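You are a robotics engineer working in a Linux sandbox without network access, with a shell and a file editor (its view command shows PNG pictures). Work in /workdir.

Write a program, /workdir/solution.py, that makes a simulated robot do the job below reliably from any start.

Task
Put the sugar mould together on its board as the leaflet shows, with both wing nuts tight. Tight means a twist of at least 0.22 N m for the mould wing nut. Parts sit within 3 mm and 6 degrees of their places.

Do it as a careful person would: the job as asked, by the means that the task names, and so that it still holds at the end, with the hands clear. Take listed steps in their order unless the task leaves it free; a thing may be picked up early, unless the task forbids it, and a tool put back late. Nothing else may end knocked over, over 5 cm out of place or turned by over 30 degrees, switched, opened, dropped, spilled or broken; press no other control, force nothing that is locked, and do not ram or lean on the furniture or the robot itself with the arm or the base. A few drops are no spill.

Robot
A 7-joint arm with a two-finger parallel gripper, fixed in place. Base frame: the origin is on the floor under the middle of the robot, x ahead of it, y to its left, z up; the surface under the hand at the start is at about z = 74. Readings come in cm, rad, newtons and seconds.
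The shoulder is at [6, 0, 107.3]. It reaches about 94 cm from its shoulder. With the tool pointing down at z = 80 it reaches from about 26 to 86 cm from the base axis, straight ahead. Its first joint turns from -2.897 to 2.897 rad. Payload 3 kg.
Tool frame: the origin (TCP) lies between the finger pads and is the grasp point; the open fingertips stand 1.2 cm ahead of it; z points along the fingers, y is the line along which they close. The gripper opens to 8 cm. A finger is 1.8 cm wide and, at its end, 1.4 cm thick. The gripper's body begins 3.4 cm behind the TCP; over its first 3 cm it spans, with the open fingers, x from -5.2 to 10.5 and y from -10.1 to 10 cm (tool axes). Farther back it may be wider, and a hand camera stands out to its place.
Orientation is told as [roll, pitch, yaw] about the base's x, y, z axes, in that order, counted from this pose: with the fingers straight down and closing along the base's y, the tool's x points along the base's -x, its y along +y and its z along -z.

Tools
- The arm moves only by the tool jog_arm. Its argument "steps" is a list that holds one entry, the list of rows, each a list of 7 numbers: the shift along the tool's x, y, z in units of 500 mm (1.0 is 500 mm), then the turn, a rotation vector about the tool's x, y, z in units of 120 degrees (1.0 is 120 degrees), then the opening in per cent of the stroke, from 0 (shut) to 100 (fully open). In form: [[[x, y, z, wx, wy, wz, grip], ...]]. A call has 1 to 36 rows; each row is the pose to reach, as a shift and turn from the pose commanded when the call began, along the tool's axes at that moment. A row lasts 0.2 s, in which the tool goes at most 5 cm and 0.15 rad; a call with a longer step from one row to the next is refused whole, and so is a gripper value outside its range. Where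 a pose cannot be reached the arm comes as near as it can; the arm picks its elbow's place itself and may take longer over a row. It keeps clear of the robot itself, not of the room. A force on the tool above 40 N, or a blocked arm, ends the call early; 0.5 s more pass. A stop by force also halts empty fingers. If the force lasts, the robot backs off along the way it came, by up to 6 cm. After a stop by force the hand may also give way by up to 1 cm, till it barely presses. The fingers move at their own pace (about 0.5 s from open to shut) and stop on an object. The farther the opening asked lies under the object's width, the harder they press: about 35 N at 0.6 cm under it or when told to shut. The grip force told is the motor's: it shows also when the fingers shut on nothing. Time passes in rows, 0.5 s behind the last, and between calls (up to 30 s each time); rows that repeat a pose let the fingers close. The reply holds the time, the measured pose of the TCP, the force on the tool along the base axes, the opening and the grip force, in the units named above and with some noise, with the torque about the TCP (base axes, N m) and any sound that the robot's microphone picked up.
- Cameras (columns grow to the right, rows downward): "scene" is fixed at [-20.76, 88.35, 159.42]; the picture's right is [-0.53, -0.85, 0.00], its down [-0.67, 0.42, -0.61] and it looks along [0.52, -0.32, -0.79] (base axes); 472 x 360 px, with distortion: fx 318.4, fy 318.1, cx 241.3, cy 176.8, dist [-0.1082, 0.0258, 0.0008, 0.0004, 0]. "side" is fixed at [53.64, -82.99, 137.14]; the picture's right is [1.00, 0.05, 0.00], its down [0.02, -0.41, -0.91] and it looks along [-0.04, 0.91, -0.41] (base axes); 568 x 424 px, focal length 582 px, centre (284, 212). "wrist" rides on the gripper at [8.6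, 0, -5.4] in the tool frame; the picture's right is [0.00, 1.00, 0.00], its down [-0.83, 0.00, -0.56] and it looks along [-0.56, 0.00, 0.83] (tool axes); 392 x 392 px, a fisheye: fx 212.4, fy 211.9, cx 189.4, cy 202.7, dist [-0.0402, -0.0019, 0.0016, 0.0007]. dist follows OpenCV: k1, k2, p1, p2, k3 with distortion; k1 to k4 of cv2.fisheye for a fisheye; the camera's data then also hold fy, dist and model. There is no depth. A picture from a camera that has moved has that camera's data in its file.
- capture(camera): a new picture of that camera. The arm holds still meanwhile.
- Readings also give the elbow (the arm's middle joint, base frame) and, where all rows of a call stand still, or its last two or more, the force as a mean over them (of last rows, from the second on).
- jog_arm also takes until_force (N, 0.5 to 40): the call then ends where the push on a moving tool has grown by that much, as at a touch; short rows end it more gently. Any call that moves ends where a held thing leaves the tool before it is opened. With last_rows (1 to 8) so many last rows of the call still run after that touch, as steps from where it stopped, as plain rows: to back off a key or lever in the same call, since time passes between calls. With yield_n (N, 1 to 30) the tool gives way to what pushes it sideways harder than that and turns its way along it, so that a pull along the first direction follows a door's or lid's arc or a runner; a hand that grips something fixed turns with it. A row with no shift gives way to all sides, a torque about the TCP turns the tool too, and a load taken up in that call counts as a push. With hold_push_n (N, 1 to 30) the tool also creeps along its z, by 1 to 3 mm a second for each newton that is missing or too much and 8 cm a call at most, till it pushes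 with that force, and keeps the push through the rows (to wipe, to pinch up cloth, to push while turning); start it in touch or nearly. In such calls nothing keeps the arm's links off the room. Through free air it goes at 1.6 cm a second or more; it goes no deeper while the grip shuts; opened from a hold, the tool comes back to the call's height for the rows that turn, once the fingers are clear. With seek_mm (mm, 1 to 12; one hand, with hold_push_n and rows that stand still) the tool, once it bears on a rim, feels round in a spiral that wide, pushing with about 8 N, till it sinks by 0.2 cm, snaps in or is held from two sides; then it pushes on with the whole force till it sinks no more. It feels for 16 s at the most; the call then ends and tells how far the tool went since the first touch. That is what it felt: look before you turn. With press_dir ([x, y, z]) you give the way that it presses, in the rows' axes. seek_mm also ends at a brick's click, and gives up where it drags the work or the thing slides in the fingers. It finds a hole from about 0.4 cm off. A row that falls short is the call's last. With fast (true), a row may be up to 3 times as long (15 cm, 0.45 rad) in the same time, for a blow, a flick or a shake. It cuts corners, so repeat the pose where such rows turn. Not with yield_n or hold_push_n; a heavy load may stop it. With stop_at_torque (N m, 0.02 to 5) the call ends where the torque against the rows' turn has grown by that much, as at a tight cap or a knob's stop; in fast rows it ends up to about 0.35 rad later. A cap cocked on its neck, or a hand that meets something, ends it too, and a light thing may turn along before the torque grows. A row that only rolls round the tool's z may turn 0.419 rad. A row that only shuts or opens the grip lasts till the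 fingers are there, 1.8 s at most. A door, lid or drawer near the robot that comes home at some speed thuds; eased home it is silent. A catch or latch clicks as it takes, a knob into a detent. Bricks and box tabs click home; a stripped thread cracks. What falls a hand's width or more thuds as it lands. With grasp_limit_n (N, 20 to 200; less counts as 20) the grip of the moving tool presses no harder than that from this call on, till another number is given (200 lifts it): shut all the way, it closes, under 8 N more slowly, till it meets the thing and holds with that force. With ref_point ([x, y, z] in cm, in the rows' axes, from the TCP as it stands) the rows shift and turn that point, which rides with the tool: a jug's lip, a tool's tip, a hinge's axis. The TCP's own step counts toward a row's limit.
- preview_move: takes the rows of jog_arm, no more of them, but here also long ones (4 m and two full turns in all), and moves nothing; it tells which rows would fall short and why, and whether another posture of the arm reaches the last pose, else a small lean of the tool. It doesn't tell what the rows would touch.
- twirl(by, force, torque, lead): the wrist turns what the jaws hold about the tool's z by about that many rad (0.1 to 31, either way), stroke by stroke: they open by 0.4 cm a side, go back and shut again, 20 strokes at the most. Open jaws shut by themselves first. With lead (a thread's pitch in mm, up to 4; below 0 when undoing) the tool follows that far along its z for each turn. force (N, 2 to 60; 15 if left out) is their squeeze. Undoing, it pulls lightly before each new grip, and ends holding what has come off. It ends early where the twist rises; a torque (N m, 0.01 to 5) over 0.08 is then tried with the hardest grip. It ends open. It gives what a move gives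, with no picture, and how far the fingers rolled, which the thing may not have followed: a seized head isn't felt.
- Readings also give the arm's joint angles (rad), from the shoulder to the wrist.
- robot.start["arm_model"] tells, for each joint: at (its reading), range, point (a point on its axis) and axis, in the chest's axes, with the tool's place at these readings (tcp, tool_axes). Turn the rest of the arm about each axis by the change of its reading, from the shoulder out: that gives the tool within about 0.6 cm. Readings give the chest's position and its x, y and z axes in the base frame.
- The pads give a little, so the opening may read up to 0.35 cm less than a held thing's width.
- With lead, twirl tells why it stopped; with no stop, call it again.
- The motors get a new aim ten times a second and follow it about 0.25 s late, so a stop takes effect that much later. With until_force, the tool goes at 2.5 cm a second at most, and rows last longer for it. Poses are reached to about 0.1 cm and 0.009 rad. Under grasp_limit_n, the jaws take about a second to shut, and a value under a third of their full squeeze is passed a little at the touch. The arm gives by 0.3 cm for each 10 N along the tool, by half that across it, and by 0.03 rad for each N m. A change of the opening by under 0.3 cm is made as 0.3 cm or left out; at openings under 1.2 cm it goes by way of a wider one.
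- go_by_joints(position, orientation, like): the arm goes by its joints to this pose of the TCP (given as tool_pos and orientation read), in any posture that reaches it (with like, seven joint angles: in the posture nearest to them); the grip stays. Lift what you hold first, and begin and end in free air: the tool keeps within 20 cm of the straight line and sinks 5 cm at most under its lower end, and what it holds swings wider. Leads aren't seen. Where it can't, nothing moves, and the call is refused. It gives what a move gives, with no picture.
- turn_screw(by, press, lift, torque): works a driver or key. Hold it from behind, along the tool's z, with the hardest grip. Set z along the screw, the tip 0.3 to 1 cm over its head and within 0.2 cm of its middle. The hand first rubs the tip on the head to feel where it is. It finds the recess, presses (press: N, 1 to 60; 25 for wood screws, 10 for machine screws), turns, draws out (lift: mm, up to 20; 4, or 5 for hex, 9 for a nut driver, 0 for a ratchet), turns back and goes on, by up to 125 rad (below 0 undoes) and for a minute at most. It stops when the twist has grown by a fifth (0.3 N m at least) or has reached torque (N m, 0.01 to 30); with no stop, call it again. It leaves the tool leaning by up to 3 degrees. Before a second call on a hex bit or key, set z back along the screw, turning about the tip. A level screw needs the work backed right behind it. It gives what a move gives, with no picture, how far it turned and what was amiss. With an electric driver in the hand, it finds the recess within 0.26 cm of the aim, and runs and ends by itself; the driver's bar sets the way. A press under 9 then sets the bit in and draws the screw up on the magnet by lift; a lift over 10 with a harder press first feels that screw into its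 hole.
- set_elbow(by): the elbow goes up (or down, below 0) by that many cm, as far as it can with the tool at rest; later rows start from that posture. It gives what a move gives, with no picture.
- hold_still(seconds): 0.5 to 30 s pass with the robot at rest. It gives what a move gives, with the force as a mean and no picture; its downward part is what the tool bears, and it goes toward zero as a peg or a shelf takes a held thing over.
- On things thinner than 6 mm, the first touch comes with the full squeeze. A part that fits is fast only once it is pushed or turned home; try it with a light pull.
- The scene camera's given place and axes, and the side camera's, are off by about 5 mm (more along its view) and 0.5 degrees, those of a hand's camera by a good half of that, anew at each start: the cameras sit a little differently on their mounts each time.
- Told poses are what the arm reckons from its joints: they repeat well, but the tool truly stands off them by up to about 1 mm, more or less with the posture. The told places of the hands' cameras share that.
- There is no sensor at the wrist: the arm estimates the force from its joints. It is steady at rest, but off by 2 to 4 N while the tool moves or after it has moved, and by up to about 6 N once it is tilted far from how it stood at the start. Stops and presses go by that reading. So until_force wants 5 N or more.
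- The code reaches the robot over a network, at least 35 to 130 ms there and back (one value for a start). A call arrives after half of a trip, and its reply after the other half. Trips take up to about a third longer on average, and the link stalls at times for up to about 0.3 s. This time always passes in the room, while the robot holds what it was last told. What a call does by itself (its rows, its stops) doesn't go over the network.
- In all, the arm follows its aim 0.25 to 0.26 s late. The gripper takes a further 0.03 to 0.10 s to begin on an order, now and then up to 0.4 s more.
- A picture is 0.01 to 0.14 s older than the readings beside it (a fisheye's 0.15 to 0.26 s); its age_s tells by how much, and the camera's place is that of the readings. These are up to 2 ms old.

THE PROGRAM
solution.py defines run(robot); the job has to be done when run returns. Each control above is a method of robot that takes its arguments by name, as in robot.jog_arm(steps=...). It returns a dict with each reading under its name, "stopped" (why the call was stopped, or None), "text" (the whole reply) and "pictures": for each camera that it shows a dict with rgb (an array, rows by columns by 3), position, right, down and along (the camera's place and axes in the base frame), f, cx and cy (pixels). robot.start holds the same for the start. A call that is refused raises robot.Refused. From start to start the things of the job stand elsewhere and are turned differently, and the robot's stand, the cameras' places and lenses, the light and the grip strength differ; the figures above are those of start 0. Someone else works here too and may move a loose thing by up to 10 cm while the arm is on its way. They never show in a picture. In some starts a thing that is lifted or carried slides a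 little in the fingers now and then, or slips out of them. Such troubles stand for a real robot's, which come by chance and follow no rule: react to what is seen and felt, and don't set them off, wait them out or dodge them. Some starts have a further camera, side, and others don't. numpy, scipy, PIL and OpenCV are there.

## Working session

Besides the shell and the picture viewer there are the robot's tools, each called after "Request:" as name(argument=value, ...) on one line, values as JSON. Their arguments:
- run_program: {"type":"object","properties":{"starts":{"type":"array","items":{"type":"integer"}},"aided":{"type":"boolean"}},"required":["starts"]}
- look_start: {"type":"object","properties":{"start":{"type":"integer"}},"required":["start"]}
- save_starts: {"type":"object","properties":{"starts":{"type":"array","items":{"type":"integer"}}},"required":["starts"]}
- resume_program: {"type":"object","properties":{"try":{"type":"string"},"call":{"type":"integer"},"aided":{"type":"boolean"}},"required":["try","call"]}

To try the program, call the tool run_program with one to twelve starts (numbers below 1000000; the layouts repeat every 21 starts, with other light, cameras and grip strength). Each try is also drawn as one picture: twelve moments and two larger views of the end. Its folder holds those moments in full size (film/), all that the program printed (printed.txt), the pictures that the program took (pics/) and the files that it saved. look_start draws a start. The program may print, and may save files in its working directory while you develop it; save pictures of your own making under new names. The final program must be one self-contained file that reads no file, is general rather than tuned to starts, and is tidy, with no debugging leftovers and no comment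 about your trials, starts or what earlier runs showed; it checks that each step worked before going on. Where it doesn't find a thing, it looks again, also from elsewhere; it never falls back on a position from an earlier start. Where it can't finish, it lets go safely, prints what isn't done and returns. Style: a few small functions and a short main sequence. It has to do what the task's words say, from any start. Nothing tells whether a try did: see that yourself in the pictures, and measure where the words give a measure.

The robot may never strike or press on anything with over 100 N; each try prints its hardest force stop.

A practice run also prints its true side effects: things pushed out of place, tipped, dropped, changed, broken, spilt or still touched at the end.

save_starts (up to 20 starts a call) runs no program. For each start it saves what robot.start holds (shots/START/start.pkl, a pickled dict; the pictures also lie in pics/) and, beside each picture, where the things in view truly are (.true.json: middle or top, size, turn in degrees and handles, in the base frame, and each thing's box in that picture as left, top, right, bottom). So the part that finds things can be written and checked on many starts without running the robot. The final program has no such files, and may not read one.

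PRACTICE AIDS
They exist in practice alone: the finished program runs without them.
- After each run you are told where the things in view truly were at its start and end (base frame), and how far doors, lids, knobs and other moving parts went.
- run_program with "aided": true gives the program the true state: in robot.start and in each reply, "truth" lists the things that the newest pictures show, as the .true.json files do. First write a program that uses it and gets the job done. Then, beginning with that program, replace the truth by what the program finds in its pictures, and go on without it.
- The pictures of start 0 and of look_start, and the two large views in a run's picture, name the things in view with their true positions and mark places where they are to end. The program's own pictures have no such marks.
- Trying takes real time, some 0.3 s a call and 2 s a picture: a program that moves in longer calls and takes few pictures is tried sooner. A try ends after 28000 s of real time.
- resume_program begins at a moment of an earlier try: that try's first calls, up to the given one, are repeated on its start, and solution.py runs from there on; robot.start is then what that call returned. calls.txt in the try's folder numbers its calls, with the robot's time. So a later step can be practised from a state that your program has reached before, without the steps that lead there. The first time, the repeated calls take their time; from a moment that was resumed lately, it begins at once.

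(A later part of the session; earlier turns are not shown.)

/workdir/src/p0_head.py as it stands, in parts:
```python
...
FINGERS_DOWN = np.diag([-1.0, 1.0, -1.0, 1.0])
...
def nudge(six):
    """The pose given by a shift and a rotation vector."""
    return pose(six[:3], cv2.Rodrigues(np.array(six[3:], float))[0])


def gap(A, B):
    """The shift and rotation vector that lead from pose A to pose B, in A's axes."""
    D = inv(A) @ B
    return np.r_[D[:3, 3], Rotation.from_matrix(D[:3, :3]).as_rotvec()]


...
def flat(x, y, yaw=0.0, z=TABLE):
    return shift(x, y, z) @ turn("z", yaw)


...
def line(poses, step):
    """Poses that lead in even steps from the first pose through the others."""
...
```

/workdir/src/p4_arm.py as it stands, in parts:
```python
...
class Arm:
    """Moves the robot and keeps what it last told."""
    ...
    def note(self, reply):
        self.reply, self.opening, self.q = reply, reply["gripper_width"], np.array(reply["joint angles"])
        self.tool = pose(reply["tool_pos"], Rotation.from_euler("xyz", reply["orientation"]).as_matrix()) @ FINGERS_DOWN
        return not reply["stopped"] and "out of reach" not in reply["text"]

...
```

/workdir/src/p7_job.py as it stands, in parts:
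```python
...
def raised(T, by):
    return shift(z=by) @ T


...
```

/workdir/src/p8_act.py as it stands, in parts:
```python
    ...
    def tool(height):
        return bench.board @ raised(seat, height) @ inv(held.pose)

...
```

```bash
cd /workdir; cat src/p5_plan.py src/p6_bench.py src/p7_job.py src/p8_act.py src/dev.py src/x4.py
```

```text
# ---------------------------------------------------------------- planning

@dataclass(eq=False)
class Grip:
    """A way to take a part. Both poses are the tool's, in the part's frame: as it comes, and as it then holds."""
    cost: float
    width: float
    opening: float
    come: np.ndarray
    hold: np.ndarray


def grips_on_wood(part):
    """Across the faces, from above. Pitch and lean are for parts that lie far out, close in or hemmed in."""
    kind, (length, half, top) = part.kind, part.kind.shape.high
    offsets = {RAILS: (0, 2.1, 4.2, 6.3, 8.4, 10.5), BLOCKS: (0, 3.9, 5.0), SLATS: (0, 1.0, 4.0, 4.9),
               COMBS: (2.1, 6.3, 10.3), BARS: (0, 2.5, 5.0)}[kind]
    depth = -0.1 if kind is BARS else 0.3
    for x, end, pitch, lean in itertools.product(sorted({s * x for x in offsets for s in (-1, 1)}), (0, PI),
                                                 np.arange(-2, 4) * 0.2, (0, -0.16, 0.16, -0.32, 0.32)):
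        over = turn("z", end) @ shift(x, 0, top - depth + 0.5 * abs(pitch))
        hold = over @ turn("y", -pitch) @ FINGERS_DOWN
        come = shift(z=abs(lean)) @ over @ turn("x", lean) @ turn("y", -pitch) @ FINGERS_DOWN
        near_end = apply(inv(hold) @ over, (-length - x, 0, depth))
        unseen = kind is not RAILS and near_end[0] - 8.6 > 0.25 * (near_end[2] + 5.4)
        cost = 0.1 * abs(x) + 2 * abs(pitch) + 10 * abs(lean) + 2 * unseen
        for play in (1.5, 0.8):
            yield Grip(cost + 0.4 / play, 2 * half, round(2 * half + play + 2 * abs(lean), 1), come, hold)


def lying_grip(part, cost, middle, width, play, heading, slant, lean=0.0):
    """A grip at this point along a lying part's axis, with the fingertips just over the table."""
    axis = part.pose[:3, 2]
    level = shift(*apply(part.pose, (0, 0, middle))) @ turn("z", np.arctan2(-axis[1], -axis[0]) + heading)
    tool = level @ turn("x", lean) @ turn("y", -slant) @ FINGERS_DOWN
    lowest = apply(tool, hand(round(width + play, 1))[0].corners)[:, 2].min()
    tool = inv(part.pose) @ tool @ shift(z=(TABLE + 0.15 - lowest) / tool[2, 2])
    return Grip(cost + 0.4 / play, width, round(width + play, 1), tool, tool)


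def grips_to_upend(part):
    """A peg by its head, a nut by its wing tips; the fingers slant toward the end that has to go down."""
    middle, width = (0.8, 1.8) if part.kind is PEGS else (1.65, 4.2)
    for slant, play in itertools.product((0.45, 0.3, 0.15, 0), (1.5, 0.8)):
        yield lying_grip(part, 2 * (0.45 - slant), middle, width, play, 0, slant)


def grips_to_fetch(part):
    """Any grip that serves to carry a lying peg or nut: (cost, point on its axis, width, heading of the hand)."""
    holds = ([(0, 0.8, 1.8, 0), (0.7, -1.4, 0.9, 0), (1.0, -2.9, 0.9, 0), (1.5, -1.4, 6.0, PI / 2)] if part.kind is PEGS
             else [(0, 1.65, 4.2, 0), (1.0, 1.0, 2.3, PI / 2)])
    for (cost, middle, width, heading), end, slant, lean, play in itertools.product(
            holds, (0, PI), np.arange(-2, 5) * 0.18, (0, -0.15, 0.15) , (1.4, 0.7)):
        if not lean or width < 3:
            yield lying_grip(part, cost + 2 * abs(slant) + 10 * abs(lean), middle, width, play, heading + end, slant, lean)


def room(tool, opening, obstacles, wrist):
    """How far the hand and wrist keep from things. The fingers are placed more exactly, so theirs counts fivefold."""
    obstacles = obstacles[norm(obstacles - tool[:3, 3], axis=1) < 40]
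    close = apply(inv(tool), obstacles[norm(obstacles - tool[:3, 3], axis=1) < 22])
    fingers, body = (min(shape.distance(points).min(initial=9), apply(tool, shape.corners)[:, 2].min() - TABLE)
                     for shape, points in zip(hand(opening), (close[norm(close, axis=1) < 9], close)))
    return min(5 * fingers, body, min(norm(obstacles - wrist, axis=1).min(initial=20), wrist[2] - TABLE) - 7)


def effort(joints, tools, openings, obstacles, rise):
    """The cost of working at each of these tool poses, and of rising from there; infinite where it can't be done."""
    q, margin = joints.inverse(tools)
    margin = np.minimum(margin, joints.inverse(shift(z=rise) @ tools, q)[1])
    wrists, costs = joints.forward(q)[1][:, 5], np.full(len(q), np.inf)
    for i in np.flatnonzero(margin > 0.03):
        space = room(tools[i], openings[i], obstacles, wrists[i])
        if space > 0.3:
            costs[i] = 0.15 / margin[i] + 1.2 / min(space, 3)
    return costs


def choose(joints, part, grips, goals, obstacles):
    """The best way to take the part and bring it to one of the goals, as (cost, grip, goal)."""
    grips, best = sorted(grips, key=lambda g: g.cost), (np.inf, None, None)
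    while grips and grips[0].cost + 1 < best[0]:
        batch, grips = grips[:24], grips[24:]
        taking = effort(joints, np.array([part.pose @ g.come for g in batch]), [g.opening for g in batch], obstacles, 5)
        ways = [(g.cost + t, g, goal) for g, t in zip(batch, taking) if g.cost + t < best[0] for goal in goals]
        if ways:
            setting = effort(joints, np.array([goal @ g.hold for _, g, goal in ways]),
                             [round(g.width + 0.8, 1) for _, g, _ in ways], obstacles, 5)
            best = min([best] + [(c + s, g, goal) for (c, g, goal), s in zip(ways, setting)], key=lambda w: w[0])
    return best


# ---------------------------------------------------------------- what is known of the table

class Bench:
    def __init__(self, board):
        self.board = board
        self.seated = []                    # parts in the mould, in the board's frame
        self.loose = []                     # parts on the table
        self.others = np.empty((0, 3))      # points on the leaflet, the racks and the peg stand

    def mould(self):
        return functools.reduce(lambda shape, p: shape.joined(p.kind.shape, p.pose), self.seated, BOARD)

    def obstacles(self, but=None):
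        mould = np.vstack([BOARD.cloud, STUDS.cloud] + [p.cloud for p in self.seated])
        return np.vstack([apply(self.board, mould), self.others] + [p.cloud for p in self.loose if p is not but])

    def take_stock(self, views):
        """Finds the loose parts and whatever else stands on the table."""
        chart = Chart(views, self.board, (-66, 66), (-23, 40))
        leaflet = find_leaflet(chart)
        on_leaflet = apply(inv(leaflet), chart.cells(0))
        free = ((abs(chart.x) > 17.5) | (abs(chart.y) > 11)) & ((abs(on_leaflet[..., 0]) > 22) | (on_leaflet[..., 1] < -1))
        self.loose = find_parts(chart, free, {k: len(k.seats) - sum(p.kind is k for p in self.seated) for k in KINDS})
        pale = chart.paint(["pale"], 1.4) * free * (chart.y > -20)
        racks = chart.cells(1.4)[::3, ::3][ndimage.binary_opening(pale > 0.5, iterations=2)[::3, ::3]]
        stand = chart.match(pale, PEG_STAND, shift(), 1)[0][1]
        self.others = np.vstack([apply(leaflet, LEAFLET.cloud), racks, apply(stand, PEG_STAND.cloud)])


# ---------------------------------------------------------------- getting about

class Mishap(Exception):
    """A step did not work out."""


def raised(T, by):
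    return shift(z=by) @ T


def route(arm, goal, q_goal, height, sag):
    """Up to the height, round the robot (drawn in by sag) with the wrist turning as its joints allow, and down."""
    ends = np.array([arm.tool[:3, 3], goal[:3, 3]])
    top, radii, angles = max(height, *ends[:, 2]), norm(ends[:, :2] - SHOULDER[:2], axis=1), bearing(ends)
    radii = radii.clip(32 if top > ends[:, 2].min() + 2 else 0)
    n = int(max(abs(q_goal - arm.q).max() / 0.11, (norm(ends[1] - ends[0]) + 2 * sag) / 3.5)) + 2
    s = np.linspace(0, 1, n)
    postures = arm.q + s[:, None] * (q_goal - arm.q)
    path = arm.joints.forward(postures)[0]
    r, a = radii[0] + s * (radii[1] - radii[0]) - sag * np.sin(PI * s), angles[0] + s * wrap(angles[1] - angles[0])
    path[:, :3, 3] = np.c_[SHOULDER[0] + r * np.cos(a), SHOULDER[1] + r * np.sin(a), np.full(n, top)]
    path[0, :3, :3], path[-1, :3, :3] = arm.tool[:3, :3], goal[:3, :3]
    return path, postures


def travel(arm, goal, obstacles=np.empty((0, 3)), load=None):
    """Brings the tool to the goal by the lowest way that is clear. load is a held part, in the tool's frame."""
    q_goal, ways = arm.joints.inverse([goal])[0][0], []
    for height, sag in itertools.product(TABLE + np.array([11, 15, 20, 26, 33]), (0, 12)):
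        path, postures = route(arm, goal, q_goal, height, sag)
        q, margin = arm.joints.inverse(path, postures)
        space = min(room(T, round(max(arm.opening, arm.grip), 1), obstacles, w) for T, w in zip(path, arm.joints.forward(q)[1][:, 5]))
        if load:
            space = min(space, *(load.kind.shape.distance(apply(inv(T @ load.pose), obstacles)).min() for T in path))
        ways.append((min(space, 1.5) - 10 * (margin.min() < 0), path))
        if ways[-1][0] == 1.5:
            break
    path = max(ways, key=lambda w: w[0])[1]
    if not arm.move(*path, goal, goal, step=4.5):
        raise Mishap("the arm was stopped on its way: %s" % arm.reply["stopped"])


def camera_at(place, heading, pitch):
    """The tool pose that puts the wrist camera at this place, drawn into easy reach."""
    out = place[:2] - SHOULDER[:2]
    spot = SHOULDER[:2] + unit(out) * np.clip(norm(out), 30, 70)
    return flat(*spot, heading, place[2]) @ turn("y", -pitch) @ FINGERS_DOWN @ shift(-8.6, 0, 5.4)


# ---------------------------------------------------------------- looking round

def sight_board(views, rejected):
    """The likeliest place of the board in the views, with its y axis pointing away from the robot."""
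    chart = Chart(views, flat(*SHOULDER[:2]), (-80, 80), (-80, 80), 0.6)
    wood = chart.paint(["pale", "brown"], DECK) - chart.paint(["table"], DECK)
    for _, T in chart.match(wood, BOARD, shift(), 8, rim=3):
        if 30 < norm(T[:2, 3] - SHOULDER[:2]) < 75 and all(norm(T[:3, 3] - U[:3, 3]) > 8 for U in rejected):
            return T if T[:2, 1] @ (T[:2, 3] - SHOULDER[:2]) > 0 else T @ turn("z", PI)
    raise Mishap("the board was not found")


def find_board(arm):
    """Finds the board and, from pictures taken all round it, how the wrist camera truly sits on the hand."""
    pictures, rejected = arm.robot.start["pictures"], []
    overviews = [View(pictures["scene"]), View(pictures["wrist"], arm.tool, arm.opening)]
    for _ in range(5):
        board = sight_board(overviews, rejected)
        travel(arm, camera_at(board[:3, 3] + (0, 0, 40), bearing(board[:3, 3]), -0.35))
        overviews.append(arm.look())
        board = sight_board(overviews, rejected)
        board, share = fit(BOARD, board, overviews[-1:], (1, 1, 0.5, 0.01, 0.01, 0.05), (2, 1, 0.5, 0.2), ground=["table"])
        if share < 0.45:
            rejected.append(board)
            continue
        views = []
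        for x, heading, pitch in ((0, -1.57, 0), (9, 0, 0), (0, 0, 0.55), (-9, 0, 0), (0, 1.57, 0), (0, 3, 0), (0, 3, 0.45)):
            spot = apply(board, (x, 0, 18))
            travel(arm, flat(*spot[:2], bearing(spot) + heading, spot[2]) @ turn("y", pitch) @ FINGERS_DOWN)
            views.append(arm.look())
        board = flat(*board[:2, 3], np.arctan2(board[1, 0], board[0, 0]))
        board, share = fit(BOARD, board, views, (1, 1, 0.1, 0.002, 0.002, 0.05), (2, 1, 0.5, 0.3, 0.15, 0.06, 0.06),
                           ground=["table"], mount_spread=(0.3, 0.3, 0.3, 0.01, 0.01, 0.01))
        if share > 0.8:
            arm.mount = views[0].mount
            return board
    raise Mishap("the board was not found")


def survey(arm, bench):
    """Looks the whole table over from above."""
    arm.grip = 8.0
    heading, views = np.arctan2(bench.board[1, 1], bench.board[0, 1]), []
    back_row = [((x, 18, 34), 0) for x in (-46, -23, 0, 23, 46)]
    front_row = [((x, -10, 31), -0.26) for x in (46, 23, 0, -23, -46)]
    for place, pitch in back_row + front_row:
        travel(arm, camera_at(apply(bench.board, place), heading, pitch), bench.obstacles())
        views.append(arm.look())
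    bench.take_stock(views)


# ---------------------------------------------------------------- handling parts

HOVER = 5.5


def lower(arm, *poses, force=9):
    """Comes down gently through the poses. False if something was in the way."""
    return arm.move(*poses, step=0.4, until_force=force)


def take(arm, bench, part, grip):
    """Looks at the part from close by, grips and lifts it. Gives it as held, in the tool's frame."""
    kind, arm.grip = part.kind, grip.opening
    travel(arm, raised(part.pose @ grip.come, HOVER), bench.obstacles())
    others = [(p.kind.shape, p.pose) for p in bench.loose if p is not part]
    T, share = fit(kind.shape, part.pose, [arm.look()], kind.slack, (0.8, 0.4, 0.15, 0.06), others, ("table", "pale"))
    if share < 0.45 or norm(gap(part.pose, T)[:3]) > 1.2:
        raise Mishap("the %s is no longer where it was" % kind.name)
    part.pose, tool = T, T @ grip.come
    if not lower(arm, raised(tool, HOVER - 1), tool):
        raise Mishap("the fingers met something beside the %s" % kind.name)
    arm.set_grip(0)
    if abs(arm.opening + 0.1 - grip.width) > 0.45:
        raise Mishap("the fingers missed the %s" % kind.name)
    bench.loose.remove(part)
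    if not arm.move(raised(arm.tool, HOVER), step=1.0):
        raise Mishap("the %s did not come up" % kind.name)
    return Part(kind, inv(grip.hold))


def measure(arm, bench, held):
    """Finds, in one picture, how the part lies in the fingers and where the mould is."""
    view, kind = arm.look(), held.kind
    T, share = fit(kind.shape, arm.tool @ held.pose, [view], kind.slide, (0.3, 0.3, 0.15, 0.06, 0.04))
    held.pose = inv(arm.tool) @ T
    bench.board, seen = fit(bench.mould(), bench.board, [view], (0.2, 0.2, 0.1, 0.004, 0.004, 0.01), (0.3, 0.15, 0.06, 0.04),
                            [(kind.shape, T)])
    return min(share, seen)


def set_in(arm, bench, held, seat):
    """Lines the held part up over its seat (board's frame), stop by stop, and lowers it."""
    def tool(height):
        return bench.board @ raised(seat, height) @ inv(held.pose)

    stops = held.kind.stops
    travel(arm, tool(stops[0]), bench.obstacles(), held)
    for height, next_height in zip(stops, stops[1:]):
        for _ in range(3):
            measure(arm, bench, held)
            off = gap(arm.tool, tool(height))
            if norm(off[:3]) < 0.25 and norm(off[3:]) < 0.02:
                break
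            arm.move(tool(height + 0.3), tool(height), step=0.5)
        if not lower(arm, tool(height), tool(next_height)):
            return False
    return True


def let_go(arm, opening):
    arm.set_grip(opening)
    arm.move(raised(arm.tool, HOVER), step=1.0)


def inspect(arm, bench, kind, seat):
    """How the part truly lies at its seat, in the board's frame, and the share of its edges that were seen there."""
    view = arm.look()
    bench.board, _ = fit(bench.mould(), bench.board, [view], (0.2, 0.2, 0.1, 0.004, 0.004, 0.01), (0.3, 0.15, 0.06),
                         [(kind.shape, bench.board @ seat)])
    T, share = fit(kind.shape, bench.board @ seat, [view], (0.1, 0.1, 0.2, 0.02, 0.02, 0.01 * (kind is not PEGS)),
                   others=[(bench.mould(), bench.board)])
    return inv(bench.board) @ T, share


# ======== development hooks (not part of the final program)
import pickle, time
np.set_printoptions(precision=2, suppress=True, linewidth=200)
LOG = dict(pics=[], fits=[])
_look = Arm.look
def _dev_look(self):
    pic = self.robot.capture(camera="wrist"); truth = pic.get("truth"); pic = pic["pictures"]["wrist"]
    v = View(pic, self.tool, self.opening, self.mount); v.index = len(LOG["pics"])
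    pic.update(tool=self.tool, width=self.opening, name="", mount=self.mount, truth=truth, t=self.reply["time_s"], q=self.q)
    LOG["pics"].append(pic); return v
Arm.look = _dev_look
def six(T): return np.r_[T[:3, 3], Rotation.from_matrix(T[:3, :3]).as_euler("xyz")]
def dump():
    pickle.dump(LOG["pics"], open("pics.pkl", "wb")); pickle.dump({k: v for k, v in LOG.items() if k != "pics"}, open("log.pkl", "wb"))
_fit = fit
SHAPES = dict(BOARD=BOARD, RAIL=RAIL, BLOCK=BLOCK, SLAT=SLAT, COMB=COMB, BAR=BAR, PEG=PEG, NUT=NUT, LEAFLET=LEAFLET)
def fit(shape, T, views, *a, **k):
    U, share = _fit(shape, T, views, *a, **k)
    if len(views) == 1 and hasattr(views[0], "index"):
        name = ([n for n, s in SHAPES.items() if s is shape] + ["MOULD"])[0]
        LOG["fits"].append(dict(name=name, pic=views[0].index, T0=T, T=U, share=share, by=sys._getframe(1).f_code.co_name))
        g = gap(T, U); print("    #%d %s %s %.2f" % (views[0].index, sys._getframe(1).f_code.co_name, name, share), g[:3], np.round(g[3:] * 1000).astype(int))
    return U, share
import sys
_note = Arm.note
def _dev_note(self, reply):
    ok = _note(self, reply)
    extra = [l for l in reply["text"].split("\n") if ":" not in l or l.split(":")[0] not in ("time_s", "tool_pos", "orientation", "contact_force", "moment", "gripper_width", "finger_force", "joint angles", "elbow", "chest position", "chest axes", "joints allow a turn about the tool's z of")]
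    extra = [l[:90] for l in extra if l.strip() and not l.startswith(('mean force', 'stopped in'))]
    if not ok or extra: print("    !! t=%.1f" % reply["time_s"], str(reply['stopped'])[:70], extra, reply["contact_force"], reply["gripper_width"])
    return ok
Arm.note = _dev_note


def run(robot):
    try:
        arm=Arm(robot); bench=Bench(find_board(arm)); survey(arm,bench)
        for kind in KINDS[:6]:
            for seat in kind.seats:
                seats=[seat@turn('z',2*PI*i/kind.turns) for i in range(kind.turns)]
                goals=[bench.board@raised(s,kind.stops[-1]) for s in seats]
                c,grip,goal,part=min([(*choose(arm.joints,p,(grips_to_upend if kind.turns>2 else grips_on_wood)(p),goals,bench.obstacles(p)),p) for p in bench.loose if p.kind is kind],key=lambda w:w[0])
                if grip is None: print('no way',kind.name); continue
                s=raised(inv(bench.board)@goal,-kind.stops[-1])
                print(kind.name,'cost %.1f'%c,'t',arm.reply['time_s'],six(grip.hold))
                held=take(arm,bench,part,grip); print('    width',arm.opening,arm.reply['finger_force'])
                ok=set_in(arm,bench,held,s); print('    set',ok,arm.reply['contact_force'],gap(bench.board@raised(s,kind.stops[-1]),arm.tool@held.pose))
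                measure(arm,bench,held)
                let_go(arm,round(grip.width+.8,1))
                if kind is PEGS:
                    arm.look(); top=bench.board@raised(seat,1.6+1.15); 
                    T=flat(*top[:2,3],bearing(top[:3,3]),top[2,3])@FINGERS_DOWN
                    arm.grip=0; travel(arm,raised(T,5),bench.obstacles()); arm.look()
                    ok=lower(arm,raised(T,-.2),force=25); print('    push',ok,arm.reply['contact_force'],arm.tool[2,3]-T[2,3]); arm.move(raised(T,4))
                T,share=inspect(arm,bench,kind,s); print('    seat',gap(s,T)[:3],np.round(1000*gap(s,T)[3:]),'%.2f'%share)
                bench.seated.append(Part(kind,s))
    finally: dump()
```

View /workdir/start0/pics/000_scene.png

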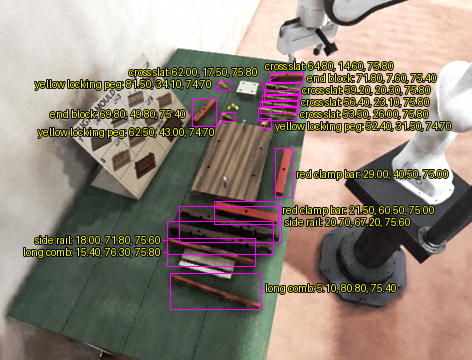

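```bash
cd /workdir; cat src/x5.py; cat show.py; cat d2.py | head -80; cat dv.py; cat plan_test.py; cat mk.sh; ls runs; ls runs/010_start7
```

```text
def run(robot):
    arm=Arm(robot); rng=np.random.default_rng(1)
    base=flat(50,-8,0.3,92)@FINGERS_DOWN
    travel(arm,base)
    p=arm.look(); print(p.told[:3].tolist())
    def trial(name,fn,n=8):
        E=[]
        for i in range(n):
            arm.move(raised(base,1),base)
            T=base@nudge(np.r_[rng.normal(0,.1,3),rng.normal(0,.008,3)])
            U=fn(T); g=gap(U,arm.tool); E.append(np.r_[g[:3]*10,g[3:]*1000])
        E=np.array(E); print(name,'mean',E.mean(0),'sd',E.std(0))
    def a(T): lower(arm,T,raised(T,-.8)); return raised(T,-.8)
    def a2(T): lower(arm,T,raised(T,-3)); return raised(T,-3)
    def b(T): arm.follow([raised(T,.4),T,T]); return T
    def c(T): arm.follow([raised(T,-.3),raised(T,-.6),raised(T,-.6)]); return raised(T,-.6)
    def d(T): arm.follow([raised(T,-.3),raised(T,-.6)]+[raised(T,-.6)]*6); return raised(T,-.6)
    def e(T): arm.follow([raised(T,-.2*k) for k in range(1,5)],until_force=9); return raised(T,-.8)
    def f(T): arm.follow([raised(T,-.1*k) for k in range(1,9)],until_force=9); return raised(T,-.8)
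    def g(T): arm.follow([raised(T,-.5*k) for k in range(1,3)],until_force=9); return raised(T,-1)
    def h(T):
        arm.follow([T@nudge([0,0,0,0,0,.03]),raised(T,-.3),raised(T,-.6),raised(T,-.6)]); return raised(T,-.6)
    for n,fn in dict(a=a,a2=a2,b=b,c=c,d=d,e=e,f=f,g=g,h=h).items(): trial(n,fn)
"show.py run i j k ... [w=cm] : logged pictures with the fits drawn on"
exec(open('d2.py').read())
run=sys.argv[1]; P=load(run); L=pickle.load(open(glob.glob(f'runs/{run}*/log.pkl')[0],'rb')); opt=dict(a.split('=') for a in sys.argv[2:] if '=' in a); ims=[]
S=dict(BOARD=BOARD,RAIL=RAIL,BLOCK=BLOCK,SLAT=SLAT,COMB=COMB,BAR=BAR,PEG=PEG,NUT=NUT)
I=[int(a) for a in sys.argv[2:] if '=' not in a]; z=float(opt.get('z',1.3))
for i in I:
    v=views([P[i]],P[i]['mount'])[0]; F=[f for f in L['fits'] if f['pic']==i and f['name'] in S] if opt.get('fit','1')=='1' else []
    if 'w' in opt:
        c=F[0]['T'][:3,3] if F and 'tcp' not in opt else apply(v.tool,(0,0,float(opt.get('tcp',2))))
        ims.append(crop(v,c,float(opt['w']),int(300*z),items=[(S[f['name']],f['T']) for f in F]))
    else:
        im=cv2.resize(gam(P[i]['rgb'][:330]),None,fx=z,fy=z,interpolation=cv2.INTER_CUBIC)
        for f in F:
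            sh=S[f['name']]
            for x,y in (v.project(apply(f['T'],sh.points[outline(v,sh,f['T'])]))+.5)*z-.5: cv2.circle(im,(int(x*16),int(y*16)),12,(0,255,255),-1,cv2.LINE_AA,4)
        ims.append(im)
sheet(ims,int(opt.get('c',3)),labels=I)
import pickle,glob,json,time,os,sys
for f in sorted(glob.glob('/workdir/src/p[0-9]*.py')): exec(compile(open(f).read(),f,'exec'))
np.set_printoptions(precision=3,suppress=True,linewidth=200)
from dv import sheet,gam,truth,load
def views(P,mount=np.eye(4)):
    out=[]
    for p in P:
        tool=p.get('tool')
        if tool is None: tool=pose(p['tool_pos'],Rotation.from_euler('xyz',p['orientation']).as_matrix())@FINGERS_DOWN
        v=View(p,tool,p.get('width',8.0),mount); v.name=p['name']; v.pic=p; out.append(v)
    return out
def crop(v,c,w,n=500,h=None,items=(),g=.7):
    h=h or w; C=v.camera; c=np.asarray(c,float); d=unit(c-C[:3,3]); r=-C[:3,0]; r=unit(r-d*(r@d)); dn=np.cross(d,r); m=int(n*h/w)
    A,B=np.meshgrid(np.linspace(-w/2,w/2,n),np.linspace(-h/2,h/2,m))
    im=gam(v.sample(v.project(c+A[...,None]*r+B[...,None]*dn),v.rgb,cv2.INTER_CUBIC).clip(0,255),g)
    for sh,T in items:
        q=apply(T,sh.points[outline(v,sh,T,[])])-C[:3,3]; q=q*(norm(c-C[:3,3])/(q@d))[:,None]
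        for x,y in zip((q@r/w+.5)*(n-1),(q@dn/h+.5)*(m-1)):
            if abs(x)<5000 and abs(y)<5000: cv2.circle(im,(int(x*16),int(y*16)),14,(0,255,255),-1,cv2.LINE_AA,4)
    return im
def six(T): return np.r_[T[:3,3],Rotation.from_matrix(T[:3,:3]).as_euler('xyz')]
def dims(shape,sets,sym=(0,1),perview=.03,minn=8,lens=False):
    "sets: list of (T,views,others). linear solve for mirrored plane offsets"
    keys={}; blocks=[]
    def key(p,n):
        q=p.copy(); m=n.copy()
        for a in sym:
            if q[a]<0 or (abs(q[a])<1e-6 and m[a]<0): q[a]*=-1; m[a]*=-1
        k=int(np.argmax(abs(m)))
        if abs(m[k])>.9999: return [(f'{"xyz"[k]}={q[k]:.2f}',m[k])]
        return None
    R=[];n0=0
    for T,V,others in sets:
        base=n0; n0+=6
        for v in V:
            idx=outline(v,shape,T,others)
            if len(idx)<6: continue
            p,n,px,c=find_edges(v,shape,T,idx,.1); M=inv(v.camera)@T
            f=lambda q:((v.pixels(apply(M,q))-px)*n).sum(1)
            r=f(p); G=np.array([f(p+1e-4*e)-r for e in np.eye(3)]).T/1e-4
            Jp=np.c_[G,np.cross(p,G)]; vb=n0; n0+=6
            for i in range(len(idx)):
                a,b=shape.face_a[idx[i]],shape.face_b[idx[i]]; e={}
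                ka,kb=key(p[i],a),key(p[i],b)
                if abs(p[i][2]*1000-round(p[i][2],1)*1000-15)<1 and a[2]>.99 and abs(b[2])<1e-6 and abs(round(p[i][2],1)-p[i][2])>.01:
                    cpos=p[i]+b*.5
                    e['hole_r']=-G[i]@b; e['hole_z']=G[i][2]
                    if abs(cpos[0])>1: e['hole_x']=G[i][0]*np.sign(cpos[0])
                    e['hole_y']=G[i][1]*(np.sign(cpos[1]) if abs(cpos[1])>1 else 1)
                else:
                    for k,m in ((ka,a),(kb,b)):
                        if k: e[k[0][0]]=e.get(k[0][0],0)+G[i]@m*k[0][1]
                if lens:
                    u=(px[i]-v.centre); e['f%']=u@n[i]/100; e['cx']=n[i][0]; e['cy']=n[i][1]; e['k1%']=u@n[i]/100*(u@u)/212**2
                R.append((r[i],min(c[i]/.25,1),base,vb,Jp[i],e))
        blocks.append(base)
    for x in R:
        for k in x[5]: keys[k]=keys.get(k,0)+(x[1]>.4)
    K=sorted(keys); A=np.zeros((len(R),n0+len(K))); y=np.array([x[0] for x in R]); w0=np.array([x[1] for x in R])**2
    for i,x in enumerate(R):
        A[i,x[2]:x[2]+6]=x[4]; A[i,x[3]:x[3]+6]=x[4]
        for k,g in x[5].items(): A[i,n0+K.index(k)]=g
    pr=np.r_[np.tile([perview]*3+[perview/25]*3,n0//6),[1 if k in('f%','cx','cy','k1%') else .15 for k in K]]
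    for b in blocks: pr[b:b+6]=[.05,.05,.03,.002,.002,.01]
    x=np.zeros(A.shape[1])
    for it in range(8):
        res=y+A@x; w=w0/(1+(res/.5)**2)**2/.5**2
        H=A.T@(A*w[:,None])+np.diag(pr**-2.); x=-np.linalg.solve(H,A.T@(w*y))
    sd=np.sqrt(np.diag(inv(H)))
    print('  '.join(f'{k}:{x[n0+i]:+.3f}({sd[n0+i]:.3f})' for i,k in enumerate(K) if keys[k]>=minn),'| med res %.2f'%np.median(abs(res[w0>.3])))
def calibrate(P,V):
    T,sh,d=fit(BOARD,P[0].get('B',flat(42,52,-PI/4)),V,[1,1,.01,.001,.001,.05],(1.2,.8,.4))
    return fit(BOARD,T,V,[1,1,.1,.002,.002,.05],(.5,.3,.15,.06,.06),mount_spread=[.3,.3,.3,.01,.01,.01])[0]
SH={'side rail':(RAIL,0),'end block':(BLOCK,90),'long comb':(COMB,0),'red clamp bar':(BAR,90),'cross slat':(SLAT,90)}
def grid(v,T,xs,zs,res=.0125,y=0,g=.7):
    A,B=np.meshgrid(np.arange(*xs,res),np.arange(zs[1],zs[0],-res))
    im=gam(v.sample(v.project(apply(T,np.stack([A,A*0+y,B],-1))),v.rgb,cv2.INTER_CUBIC).clip(0,255),g)
    for k in np.arange(np.ceil(xs[0]*2)/2,xs[1],.5):
        x=int(round((k-xs[0])/res)); im[::(3 if k%1==0 else 8),min(x,im.shape[1]-1)]=(0,255,255)
        if k%1==0: cv2.putText(im,'%d'%k,(x+2,12),0,.4,(255,255,255))
import sys; sys.path.insert(0,'/workdir/src')
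from geo import *
import pickle,glob
def load(run):
    return pickle.load(open((glob.glob(f'/workdir/runs/{run}/pics.pkl')+glob.glob(f'/workdir/runs/{run}*/pics.pkl'))[0],'rb'))
def aim(pic,c,w,n=600,h=None,gamma=0.75):
    "virtual pinhole view centred on c, w cm wide at c, z up"
    h=h or w; p=np.asarray(pic['position']); d=np.asarray(c,float)-p; d/=np.linalg.norm(d)
    r=-np.asarray(pic['right']); r=r-d*(r@d); r/=np.linalg.norm(r); dn=np.cross(d,r)
    A,B=np.meshgrid(np.linspace(-w/2,w/2,n),np.linspace(-h/2,h/2,int(n*h/w)))
    uv=project(pic,np.asarray(c)+A[...,None]*r+B[...,None]*dn).astype(np.float32)
    return gam(cv2.remap(pic['rgb'],uv[...,0],uv[...,1],cv2.INTER_CUBIC),gamma)
def gam(im,g=0.75): return (255*(im/255.)**g).astype(np.uint8)
def sheet(ims,cols,out='v/a.jpg',labels=None):
    H=max(i.shape[0] for i in ims); W=max(i.shape[1] for i in ims)
    rows=(len(ims)+cols-1)//cols; S=np.zeros((rows*H,cols*W,3),np.uint8)
    for k,i in enumerate(ims):
        y,x=k//cols*H,k%cols*W; S[y:y+i.shape[0],x:x+i.shape[1]]=i
        if labels: cv2.putText(S,str(labels[k]),(x+3,y+16),0,.55,(0,255,255),1,cv2.LINE_AA)
    cv2.imwrite('/workdir/'+out,S[...,::-1],[cv2.IMWRITE_JPEG_QUALITY,92])
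import json
def truth(s):
    T={}
    for c in ['scene','wrist','side']:
        for t in json.load(open(f'/workdir/shots/{s}/pics/000_{c}.true.json'))['things']:
            T[(t['name'],tuple(t['centre']))]=t
    return list(T.values())
exec(open('d2.py').read())
F=pickle.load(open('found.pkl','rb'))
st=pickle.load(open('shots/0/start.pkl','rb'))
J=Joints(st,pose(st['tool_pos'],Rotation.from_euler('xyz',st['orientation']).as_matrix())@FINGERS_DOWN)
def bench(s):
    B,o,L=F[s]; b=Bench(B); b.others=o; b.loose=[Part(KINDS[k],T) for k,T in L]; return b
def where(b,p): return '%s uv %s r %.0f yaw-rel %.0f'%(p.kind.name,apply(inv(b.board),p.pose[:3,3])[:2].round(1),norm(p.pose[:2,3]-SHOULDER[:2]),np.degrees(wrap(np.arctan2(*(-p.pose[1::-1,2] if p.kind.turns>2 else p.pose[1::-1,0]))-bearing(p.pose[:3,3]))))
for s in (map(int,sys.argv[1:]) if sys.argv[1:] else F):
    b=bench(s); B=b.board; line=''; t=time.time(); bad=[]
    for k in KINDS:
        for seat in k.seats:
            goals=[B@shift(z={PEGS:3.2,NUTS:1.2}.get(k,0))@seat@turn('z',2*PI*i/k.turns) for i in range(k.turns)]
            c,g,goal,p=min([(*choose(J,p,(grips_to_upend if k.turns>2 else grips_on_wood)(p),goals,b.obstacles(p)),p) for p in b.loose if p.kind is k],key=lambda w:w[0])
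            if c>5 and k.turns>2:
                G=list(grips_to_fetch(p)); E=effort(J,np.array([p.pose@g.come for g in G]),[g.opening for g in G],b.obstacles(p),5)+[g.cost for g in G]
                g=G[E.argmin()]; line+=' %s %.1f w%.1f'%(k.name.split()[1],E.min(),g.width); c=E.min()
            if c>5.5: bad.append('   %.1f '%c+where(b,p))
            b.loose.remove(p); b.seated.append(Part(k,seat))
    print(s,line,flush=True); print(*bad,sep='\n') if bad else 0
#!/bin/sh
cat src/p[0-9]*.py "$@" > solution.py
002_start1
003_start0
004_start0
005_start0
006_start0
007_start0
007_start1
007_start10
007_start12
007_start16
007_start17
007_start18
007_start2
007_start7
007_start8
008_start0
009_start11
009_start13
009_start14
009_start15
009_start19
009_start3
009_start4
009_start5
009_start6
009_start9
010_start7
011_start14
calls.txt
film
film.png
log.pkl
pics
pics.pkl
printed.txt
solution.py
```

```bash
cd /workdir; cat > src/x5.py <<'EOF'


def run(robot):
    arm=Arm(robot); rng=np.random.default_rng(1)
    base=flat(50,-8,0.3,92)@FINGERS_DOWN
    S=dict(aim=arm.tool.copy())
    def go(path,**o):
        for first in range(0,len(path),36):
            P=path[first:first+36]
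            rows=[[*s[:3]/50,*s[3:]/np.radians(120),100] for s in [gap(S['aim'],T) for T in P]]
            arm.note(robot.jog_arm(steps=[np.array(rows).tolist()],**o)); S['aim']=P[-1]
        g=gap(S['aim'],arm.tool); return np.r_[g[:3]*10,g[3:]*1000]
    print(go(line([S['aim'],base],3)+[base]*2))
    print(arm.reply['text'])
    for i in range(3): print('still',go([base]*3))
    for i in range(6):
        T=base@nudge(np.r_[rng.normal(0,.1,3),rng.normal(0,.008,3)])
        print('small',go([T,T]),'again',go([T,T]))
    for i in range(6):
        T=base@nudge(np.r_[rng.normal(0,.1,3),rng.normal(0,.008,3)])
        print('up',go([raised(T,.5),raised(T,1),raised(T,1)]),'down',go([raised(T,.5),T,T]),'again',go([T,T]))
    for i in range(6):
        T=base@nudge(np.r_[rng.normal(0,.1,3),rng.normal(0,.008,3)])
        print('up',go([raised(T,.5),raised(T,1),raised(T,1)],until_force=9),'down',go([raised(T,.5),T,T],until_force=9),'again',go([T,T]))
    T=S['aim']
    for i in range(8):
        T=T@nudge([.03,0,0,0,0,0]); print('creep',go([T,T]))
    for i in range(8):
        T=T@nudge([0,0,0,0,0,.002]); print('turn',go([T,T]))
EOF
sh mk.sh src/dev.py src/x5.py
```

```text
(no output)
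```

Request:
run_program(starts=[14])

```text
start 14: the program ran to its end; ended at 78 s after 68 calls; force stops 0; side effects: none; picture: runs/012_start14/film.png
truly, at the start (base frame, cm): side rail middle [10.3, 63.7, 75.6], turned 42.0 degrees; end block middle [55.3, 42.1, 75.4], turned -41.0 degrees; long comb middle [2.4, 79.9, 75.8], turned 38.0 degrees; red clamp bar middle [12.3, 44.0, 75.0], turned 32.0 degrees; side rail middle [7.0, 68.7, 75.6], turned 46.0 degrees; end block middle [64.8, 3.5, 75.4], turned -75.0 degrees; long comb middle [4.9, 76.7, 75.8], turned 38.0 degrees; red clamp bar middle [29.3, 29.3, 75.0], turned 38.0 degrees; cross slat middle [43.2, 23.9, 75.8], turned -42.0 degrees; cross slat middle [46.1, 21.3, 75.8], turned -42.0 degrees; cross slat middle [32.0, 18.7, 75.4], turned -131.0 degrees; cross slat middle [52.1, 15.9, 75.8], turned -42.0 degrees; cross slat middle [59.5, 10.2, 75.4], turned -44.0 degrees; yellow locking peg middle [69.3, 38.4, 74.7], turned 166.0 degrees; yellow locking peg middle [74.1, 24.6, 74.7], turned 53.0 degrees; yellow locking peg middle [79.5, 25.9, 74.7], turned -137.0 degrees
truly, at the end (base frame, cm): side rail middle [10.3, 63.7, 75.6], turned 42.0 degrees; end block middle [55.3, 42.1, 75.4], turned -41.0 degrees; long comb middle [2.4, 79.9, 75.8], turned 38.0 degrees; red clamp bar middle [12.3, 44.0, 75.0], turned 32.0 degrees; side rail middle [7.0, 68.7, 75.6], turned 46.0 degrees; end block middle [64.8, 3.5, 75.4], turned -75.0 degrees; long comb middle [4.9, 76.7, 75.8], turned 38.0 degrees; red clamp bar middle [29.3, 29.3, 75.0], turned 38.0 degrees; cross slat middle [43.2, 23.9, 75.8], turned -42.0 degrees; cross slat middle [46.1, 21.3, 75.8],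 turned -42.0 degrees; cross slat middle [32.0, 18.7, 75.4], turned -131.0 degrees; cross slat middle [52.1, 15.9, 75.8], turned -42.0 degrees; cross slat middle [59.5, 10.2, 75.4], turned -44.0 degrees; yellow locking peg middle [69.3, 38.4, 74.7], turned 166.0 degrees; yellow locking peg middle [74.1, 24.6, 74.7], turned 53.0 degrees; yellow locking peg middle [79.5, 25.9, 74.7], turned -137.0 degrees
9] down [178.18 326.18 -37.71  14.9   -3.03 153.49] again [178.15 326.28 -37.71  14.9   -3.03 153.49]
up [178.9  326.17 -35.6   13.65  -5.14 154.09] down [179.09 325.92 -36.4   13.65  -5.15 152.09] again [178.99 325.89 -36.5   11.58  -4.29 154.08]
up [178.88 326.18 -32.24   9.47 -11.09 154.01] down [179.02 326.43 -32.34  11.47 -10.94 152.02] again [178.92 326.41 -32.44   9.47 -11.09 154.01]
up [178.71 326.04 -37.45  14.05  -3.05 160.52] down [178.95 325.91 -38.66  16.03  -2.9  159.52] again [178.85 325.88 -38.75  16.03  -2.9  159.52]
up [179.28 326.82 -34.14  13.1   -6.94 151.73] down [179.05 326.54 -33.84  13.1   -6.94 153.73] again [179.11 326.66 -33.94  13.1   -6.94 153.73]
up [179.27 325.84 -36.16   8.91  -4.72 152.4 ] down [179.34 325.96 -36.26   8.91  -4.72 152.4 ] again [179.44 325.99 -36.35   8.91  -4.72 152.4 ]
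up [176.22 327.05 -40.38  12.7   -4.24 154.93] down [176.06 327.21 -39.98  12.7   -4.24 154.93] again [176.06 327.21 -39.98  12.7   -4.24 154.93]
up [176.61 327.03 -39.91  12.74  -3.91 152.58] down [176.76 326.87 -40.41  12.74  -3.91 152.58] again [176.66 326.84 -40.51  12.74  -3.91 152.58]
up [181.24 324.84 -36.61   9.86  -4.78 155.28] down [181.24 324.52 -36.71   9.86  -4.78 155.28] again [181.33 324.55 -36.71   9.86  -4.78 155.28]
up [174.63 329.2  -35.53  10.54  -8.87 157.05] down [174.85 328.85 -35.23  11.45  -7.78 159.05] again [174.81 328.95 -35.23  11.45  -7.78 159.05]
up [182.09 324.23 -39.28   9.56  -4.75 150.14] down [182.06 324.32 -39.18   9.42  -2.74 152.13] again [182.16 324.35 -39.18   9.57  -4.73 152.14]
up [175.92 327.01 -38.96   9.27  -2.91 155.14] down [175.69 327.04 -39.66  10.12  -0.84 155.13] again [175.6  327.01 -39.76  10.27  -2.83 155.15]
creep [175.3  327.01 -39.76  10.27  -2.83 155.15]
creep [175.95 327.32 -39.57   9.27  -2.91 155.14]
creep [175.55 327.29 -39.47   9.27  -2.91 155.14]
creep [175.25 327.29 -39.57   9.27  -2.91 155.14]
creep [176.   327.63 -39.58   9.27  -2.91 155.14]
creep [175.61 327.6  -39.58   9.27  -2.91 155.14]
creep [175.31 327.6  -39.58   9.27  -2.91 155.14]
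creep [175.99 327.81 -39.58  10.27  -2.83 155.15]
turn [176.26 327.33 -39.58   9.27  -2.92 153.14]
turn [176.92 326.98 -39.58   9.27  -2.93 151.14]
turn [177.57 326.63 -39.58   9.26  -1.88 158.14]
turn [178.19 326.37 -39.58   9.26  -1.89 156.14]
turn [178.88 325.91 -39.58   9.26  -1.89 154.14]
turn [179.5  325.65 -39.58   9.26  -1.9  152.14]
turn [180.18 325.19 -39.58   9.32  -1.86 158.14]
turn [180.83 324.83 -39.58   9.32  -1.87 156.14]
```

```bash
cd /workdir; head -30 runs/012_start14/printed.txt | cut -c1-220; head -5 runs/012_start14/calls.txt | cut -c1-400
```

```text
    !! t=4.1 None ['out of reach, approached as far as the arm can: row 12 (row 12: the arm would meet the rob'] [0.0, 0.9, 1.5] 7.99
[180.26 325.82 -32.1    1.84   2.15 157.  ]
time_s: 4.1
tool_pos: [23.15, 17.8, 95.21]
orientation: [-0.002, 0.002, 0.143]
contact_force: [0.0, 0.9, 1.5]
moment: [0.04, 0.07, -0.04]
gripper_width: 7.99
finger_force: 0.1
joint angles: [1.693, -1.44, -1.096, 3.032, -1.084, 1.492, 1.452]
elbow: [16.99, -29.7, 115.2]
out of reach, approached as far as the arm can: row 12 (row 12: the arm would meet the robot's body; short by 2.9 cm and 0.017 rad)
joints allow a turn about the tool's z of: [0.524, 0.0]
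chest position: [0.02, 0.02, 107.29]
chest axes: [[1.0, -0.0001, -0.0001], [0.0001, 1.0, 0.0], [0.0001, 0.0, 1.0]]
still [180.17 325.79 -32.3    2.     0.16 157.  ]
still [180.17 325.79 -32.3    2.     0.16 157.  ]
still [180.17 325.79 -32.3    2.     0.16 157.  ]
small [181.2  324.64 -27.94  11.83  -7.89 153.44] again [181.2  324.64 -27.94  11.83  -7.89 153.44]
small [181.12 324.24 -33.39   9.15  -6.19 152.67] again [181.12 324.24 -33.29   9.15  -6.19 152.67]
small [179.24 325.1  -34.52   6.73  -6.05 159.39] again [179.15 325.07 -34.42   6.73  -6.05 159.39]
small [182.94 323.63 -29.61  12.16  -7.65 157.99] again [182.94 323.63 -29.61  12.16  -7.65 157.99]
small [181.48 324.86 -30.72  14.76  -8.09 157.3 ] again [181.38 324.83 -30.82  14.76  -8.09 157.3 ]
small [182.29 323.9  -36.89  11.15  -0.74 152.71] again [182.23 323.78 -36.89  11.15  -0.74 152.71]
    !! t=22.4 None ['out of reach, approached as far as the arm can: row 2 (row 2: the arm would meet the robot'] [-0.1, -0.9, 0.6] 7.99
up [177.92 326.1  -34.51  14.93  -3.02 155.49] down [178.18 326.18 -37.71  14.9   -3.03 153.49] again [178.15 326.28 -37.71  14.9   -3.03 153.49]
up [178.9  326.17 -35.6   13.65  -5.14 154.09] down [179.09 325.92 -36.4   13.65  -5.15 152.09] again [178.99 325.89 -36.5   11.58  -4.29 154.08]
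up [178.88 326.18 -32.24   9.47 -11.09 154.01] down [179.02 326.43 -32.34  11.47 -10.94 152.02] again [178.92 326.41 -32.44   9.47 -11.09 154.01]
up [178.71 326.04 -37.45  14.05  -3.05 160.52] down [178.95 325.91 -38.66  16.03  -2.9  159.52] again [178.85 325.88 -38.75  16.03  -2.9  159.52]
up [179.28 326.82 -34.14  13.1   -6.94 151.73] down [179.05 326.54 -33.84  13.1   -6.94 153.73] again [179.11 326.66 -33.94  13.1   -6.94 153.73]
1 4.1 s jog_arm
2 5.3 s jog_arm
3 6.5 s jog_arm
4 7.8 s jog_arm
5 8.8 s jog_arm
```

```bash
cd /workdir; python - <<'EOF'
s=open('src/x5.py').read()
s=s.replace("print(go(line([S['aim'],base],3)+[base]*2))\n    print(arm.reply['text'])","""base=flat(55,15,0.3,92)@FINGERS_DOWN
    print(go(line([S['aim'],base],3)+[base]*2))""")
s=s.replace("    T=S['aim']\n","""    for i in range(6):
        T=base@nudge(np.r_[rng.normal(0,.1,3),rng.normal(0,.008,3)])
        K=T@nudge([0,0,-.4,0,0,.02])
        print('kick',go([K,K,T,T]),'again',go([T,T]))
    for i in range(6):
        T=base@nudge(np.r_[rng.normal(0,.1,3),rng.normal(0,.008,3)])
        K=T@nudge([0,0,-.15,0,0,0])
        print('kick2',go([K,K,T,T]),'again',go([T,T]))
    T=S['aim']
""")
open('src/x5.py','w').write(s)
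EOF
sh mk.sh src/dev.py src/x5.py
```

```text
(no output)
```

Request:
run_program(starts=[14])

```text
start 14: the program ran to its end; ended at 108 s after 92 calls; force stops 0; side effects: none; picture: runs/013_start14/film.png
truly, at the start (base frame, cm): side rail middle [10.3, 63.7, 75.6], turned 42.0 degrees; end block middle [55.3, 42.1, 75.4], turned -41.0 degrees; long comb middle [2.4, 79.9, 75.8], turned 38.0 degrees; red clamp bar middle [12.3, 44.0, 75.0], turned 32.0 degrees; side rail middle [7.0, 68.7, 75.6], turned 46.0 degrees; end block middle [64.8, 3.5, 75.4], turned -75.0 degrees; long comb middle [4.9, 76.7, 75.8], turned 38.0 degrees; red clamp bar middle [29.3, 29.3, 75.0], turned 38.0 degrees; cross slat middle [43.2, 23.9, 75.8], turned -42.0 degrees; cross slat middle [46.1, 21.3, 75.8], turned -42.0 degrees; cross slat middle [32.0, 18.7, 75.4], turned -131.0 degrees; cross slat middle [52.1, 15.9, 75.8], turned -42.0 degrees; cross slat middle [59.5, 10.2, 75.4], turned -44.0 degrees; yellow locking peg middle [69.3, 38.4, 74.7], turned 166.0 degrees; yellow locking peg middle [74.1, 24.6, 74.7], turned 53.0 degrees; yellow locking peg middle [79.5, 25.9, 74.7], turned -137.0 degrees
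truly, at the end (base frame, cm): side rail middle [10.3, 63.7, 75.6], turned 42.0 degrees; end block middle [55.3, 42.1, 75.4], turned -41.0 degrees; long comb middle [2.4, 79.9, 75.8], turned 38.0 degrees; red clamp bar middle [12.3, 44.0, 75.0], turned 32.0 degrees; side rail middle [7.0, 68.7, 75.6], turned 46.0 degrees; end block middle [64.8, 3.5, 75.4], turned -75.0 degrees; long comb middle [4.9, 76.7, 75.8], turned 38.0 degrees; red clamp bar middle [29.3, 29.3, 75.0], turned 38.0 degrees; cross slat middle [43.2, 23.9, 75.8], turned -42.0 degrees; cross slat middle [46.1, 21.3, 75.8], turned -42.0 degrees; cross slat middle [32.0, 18.7, 75.4], turned -131.0 degrees; cross slat middle [52.1, 15.9, 75.8], turned -42.0 degrees; cross slat middle [59.5, 10.2, 75.4], turned -44.0 degrees; yellow locking peg middle [69.3, 38.4, 74.7], turned 166.0 degrees; yellow locking peg middle [74.1, 24.6, 74.7], turned 53.0 degrees; yellow locking peg middle [79.5, 25.9, 74.7], turned -137.0 degrees
8  0.35 -2.19  0.7  -3.14] down [-0.09 -0.51  0.35 -2.19  0.7  -3.14] again [-0.19 -0.54  0.15 -2.19  0.7  -3.14]
up [-0.35 -0.12 -0.27  0.42  1.04  2.57] down [-0.5  -0.27  0.13  0.42  1.04  2.57] again [-0.5  -0.27 -0.07  0.42  1.04  2.57]
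up [-0.18 -0.25 -0.06 -1.99 -1.56 -2.75] down [-0.15 -0.35 -0.46 -1.99 -1.56 -2.75] again [-0.15 -0.35 -0.56 -1.99 -3.56 -2.75]
up [-0.26 -0.18 -0.71 -1.87  0.57  2.02] down [-0.14  0.07 -0.21 -1.87  0.57  2.02] again [-0.05  0.1  -0.21 -1.87  0.57  2.02]
up [-0.75 -0.2  -0.07 -2.63  0.22  2.11] down [ 0.04 -0.06  0.03 -2.64  0.22  0.11] again [ 0.01  0.03 -0.07 -2.64  0.22  0.11]
up [ 0.2  -0.54 -0.02 -3.09  1.99  3.12] down [ 0.32 -0.61 -0.42 -3.1   1.99  1.12] again [ 0.32 -0.61 -0.52 -3.1   1.99  1.12]
kick [-0.41 -0.52 -0.91 -1.15 -3.47 -1.81] again [-0.22 -0.46  0.19 -1.15 -3.47 -1.81]
kick [-0.26  0.02 -0.08 -1.72 -5.71  1.7 ] again [-0.16  0.05 -0.08 -1.72 -3.71  1.7 ]
kick [-0.33 -0.62  0.06 -1.83  2.59 -1.05] again [-0.33 -0.62 -0.04 -0.83  0.59 -1.04]
kick [ 0.2  -0.6  -0.16  2.06  0.77  2.74] again [ 0.2  -0.6  -0.16  2.06  0.77  2.74]
kick [-0.13 -0.23 -0.32 -2.24 -2.44  3.58] again [ 0.06 -0.17 -0.12 -2.23 -2.46  5.58]
kick [ 0.08 -0.52 -0.1  -2.66 -1.61 -3.55] again [ 0.08 -0.53 -0.3  -2.66 -1.59 -1.55]
kick2 [ 0.07 -0.45 -0.07 -1.39  1.73  0.27] again [ 0.08 -0.45 -0.27 -1.39 -0.27  0.27]
kick2 [-0.1  -0.44  0.15  0.22  5.11 -3.99] again [-0.23 -0.37  0.05  0.22  3.11 -4.01]
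kick2 [-0.54 -0.38 -0.07  2.01 -5.19  1.9 ] again [-0.54 -0.38 -0.17  2.01 -5.19  1.9 ]
kick2 [-0.19 -0.28 -0.5  -5.3  -5.78 -1.7 ] again [-0.19 -0.28 -0.6  -5.3  -5.78 -1.7 ]
kick2 [ 0.57 -0.82 -0.83  1.13  4.24 -1.4 ] again [ 0.57 -0.82 -0.83  1.13  2.24 -1.39]
kick2 [ 0.25 -0.64 -0.43  2.37 -3.13 -2.54] again [ 0.25 -0.64 -0.53  2.36 -5.13 -2.56]
creep [-0.05 -0.64 -0.53  2.36 -5.13 -2.56]
creep [-0.35 -0.64 -0.43  2.36 -5.13 -2.56]
creep [ 0.08 -0.63 -0.53  2.36 -5.13 -2.56]
creep [-0.49 -0.81 -0.23  2.36 -5.13 -2.56]
creep [-0.78 -0.81 -0.33  2.36 -5.13 -2.56]
creep [ 0.04 -0.38 -0.32  2.36 -5.13 -2.56]
creep [-0.23 -0.47 -0.32  2.36 -5.13 -2.56]
creep [-0.53 -0.47 -0.32  2.36 -5.13 -2.56]
turn [-0.54 -0.47 -0.32  2.36 -5.13 -4.56]
turn [-0.54 -0.47 -0.32  2.34 -0.18 -0.52]
turn [-0.47 -0.34 -0.42  2.34 -0.19 -2.52]
turn [-0.47 -0.34 -0.42  2.34 -0.19 -4.52]
turn [-0.47 -0.34 -0.42  2.3  -0.26  1.48]
turn [-0.47 -0.34 -0.42  2.3  -0.26 -0.52]
turn [-0.47 -0.34 -0.42  2.3  -0.26 -2.52]
turn [-0.47 -0.34 -0.42  2.3  -0.26 -4.52]
```

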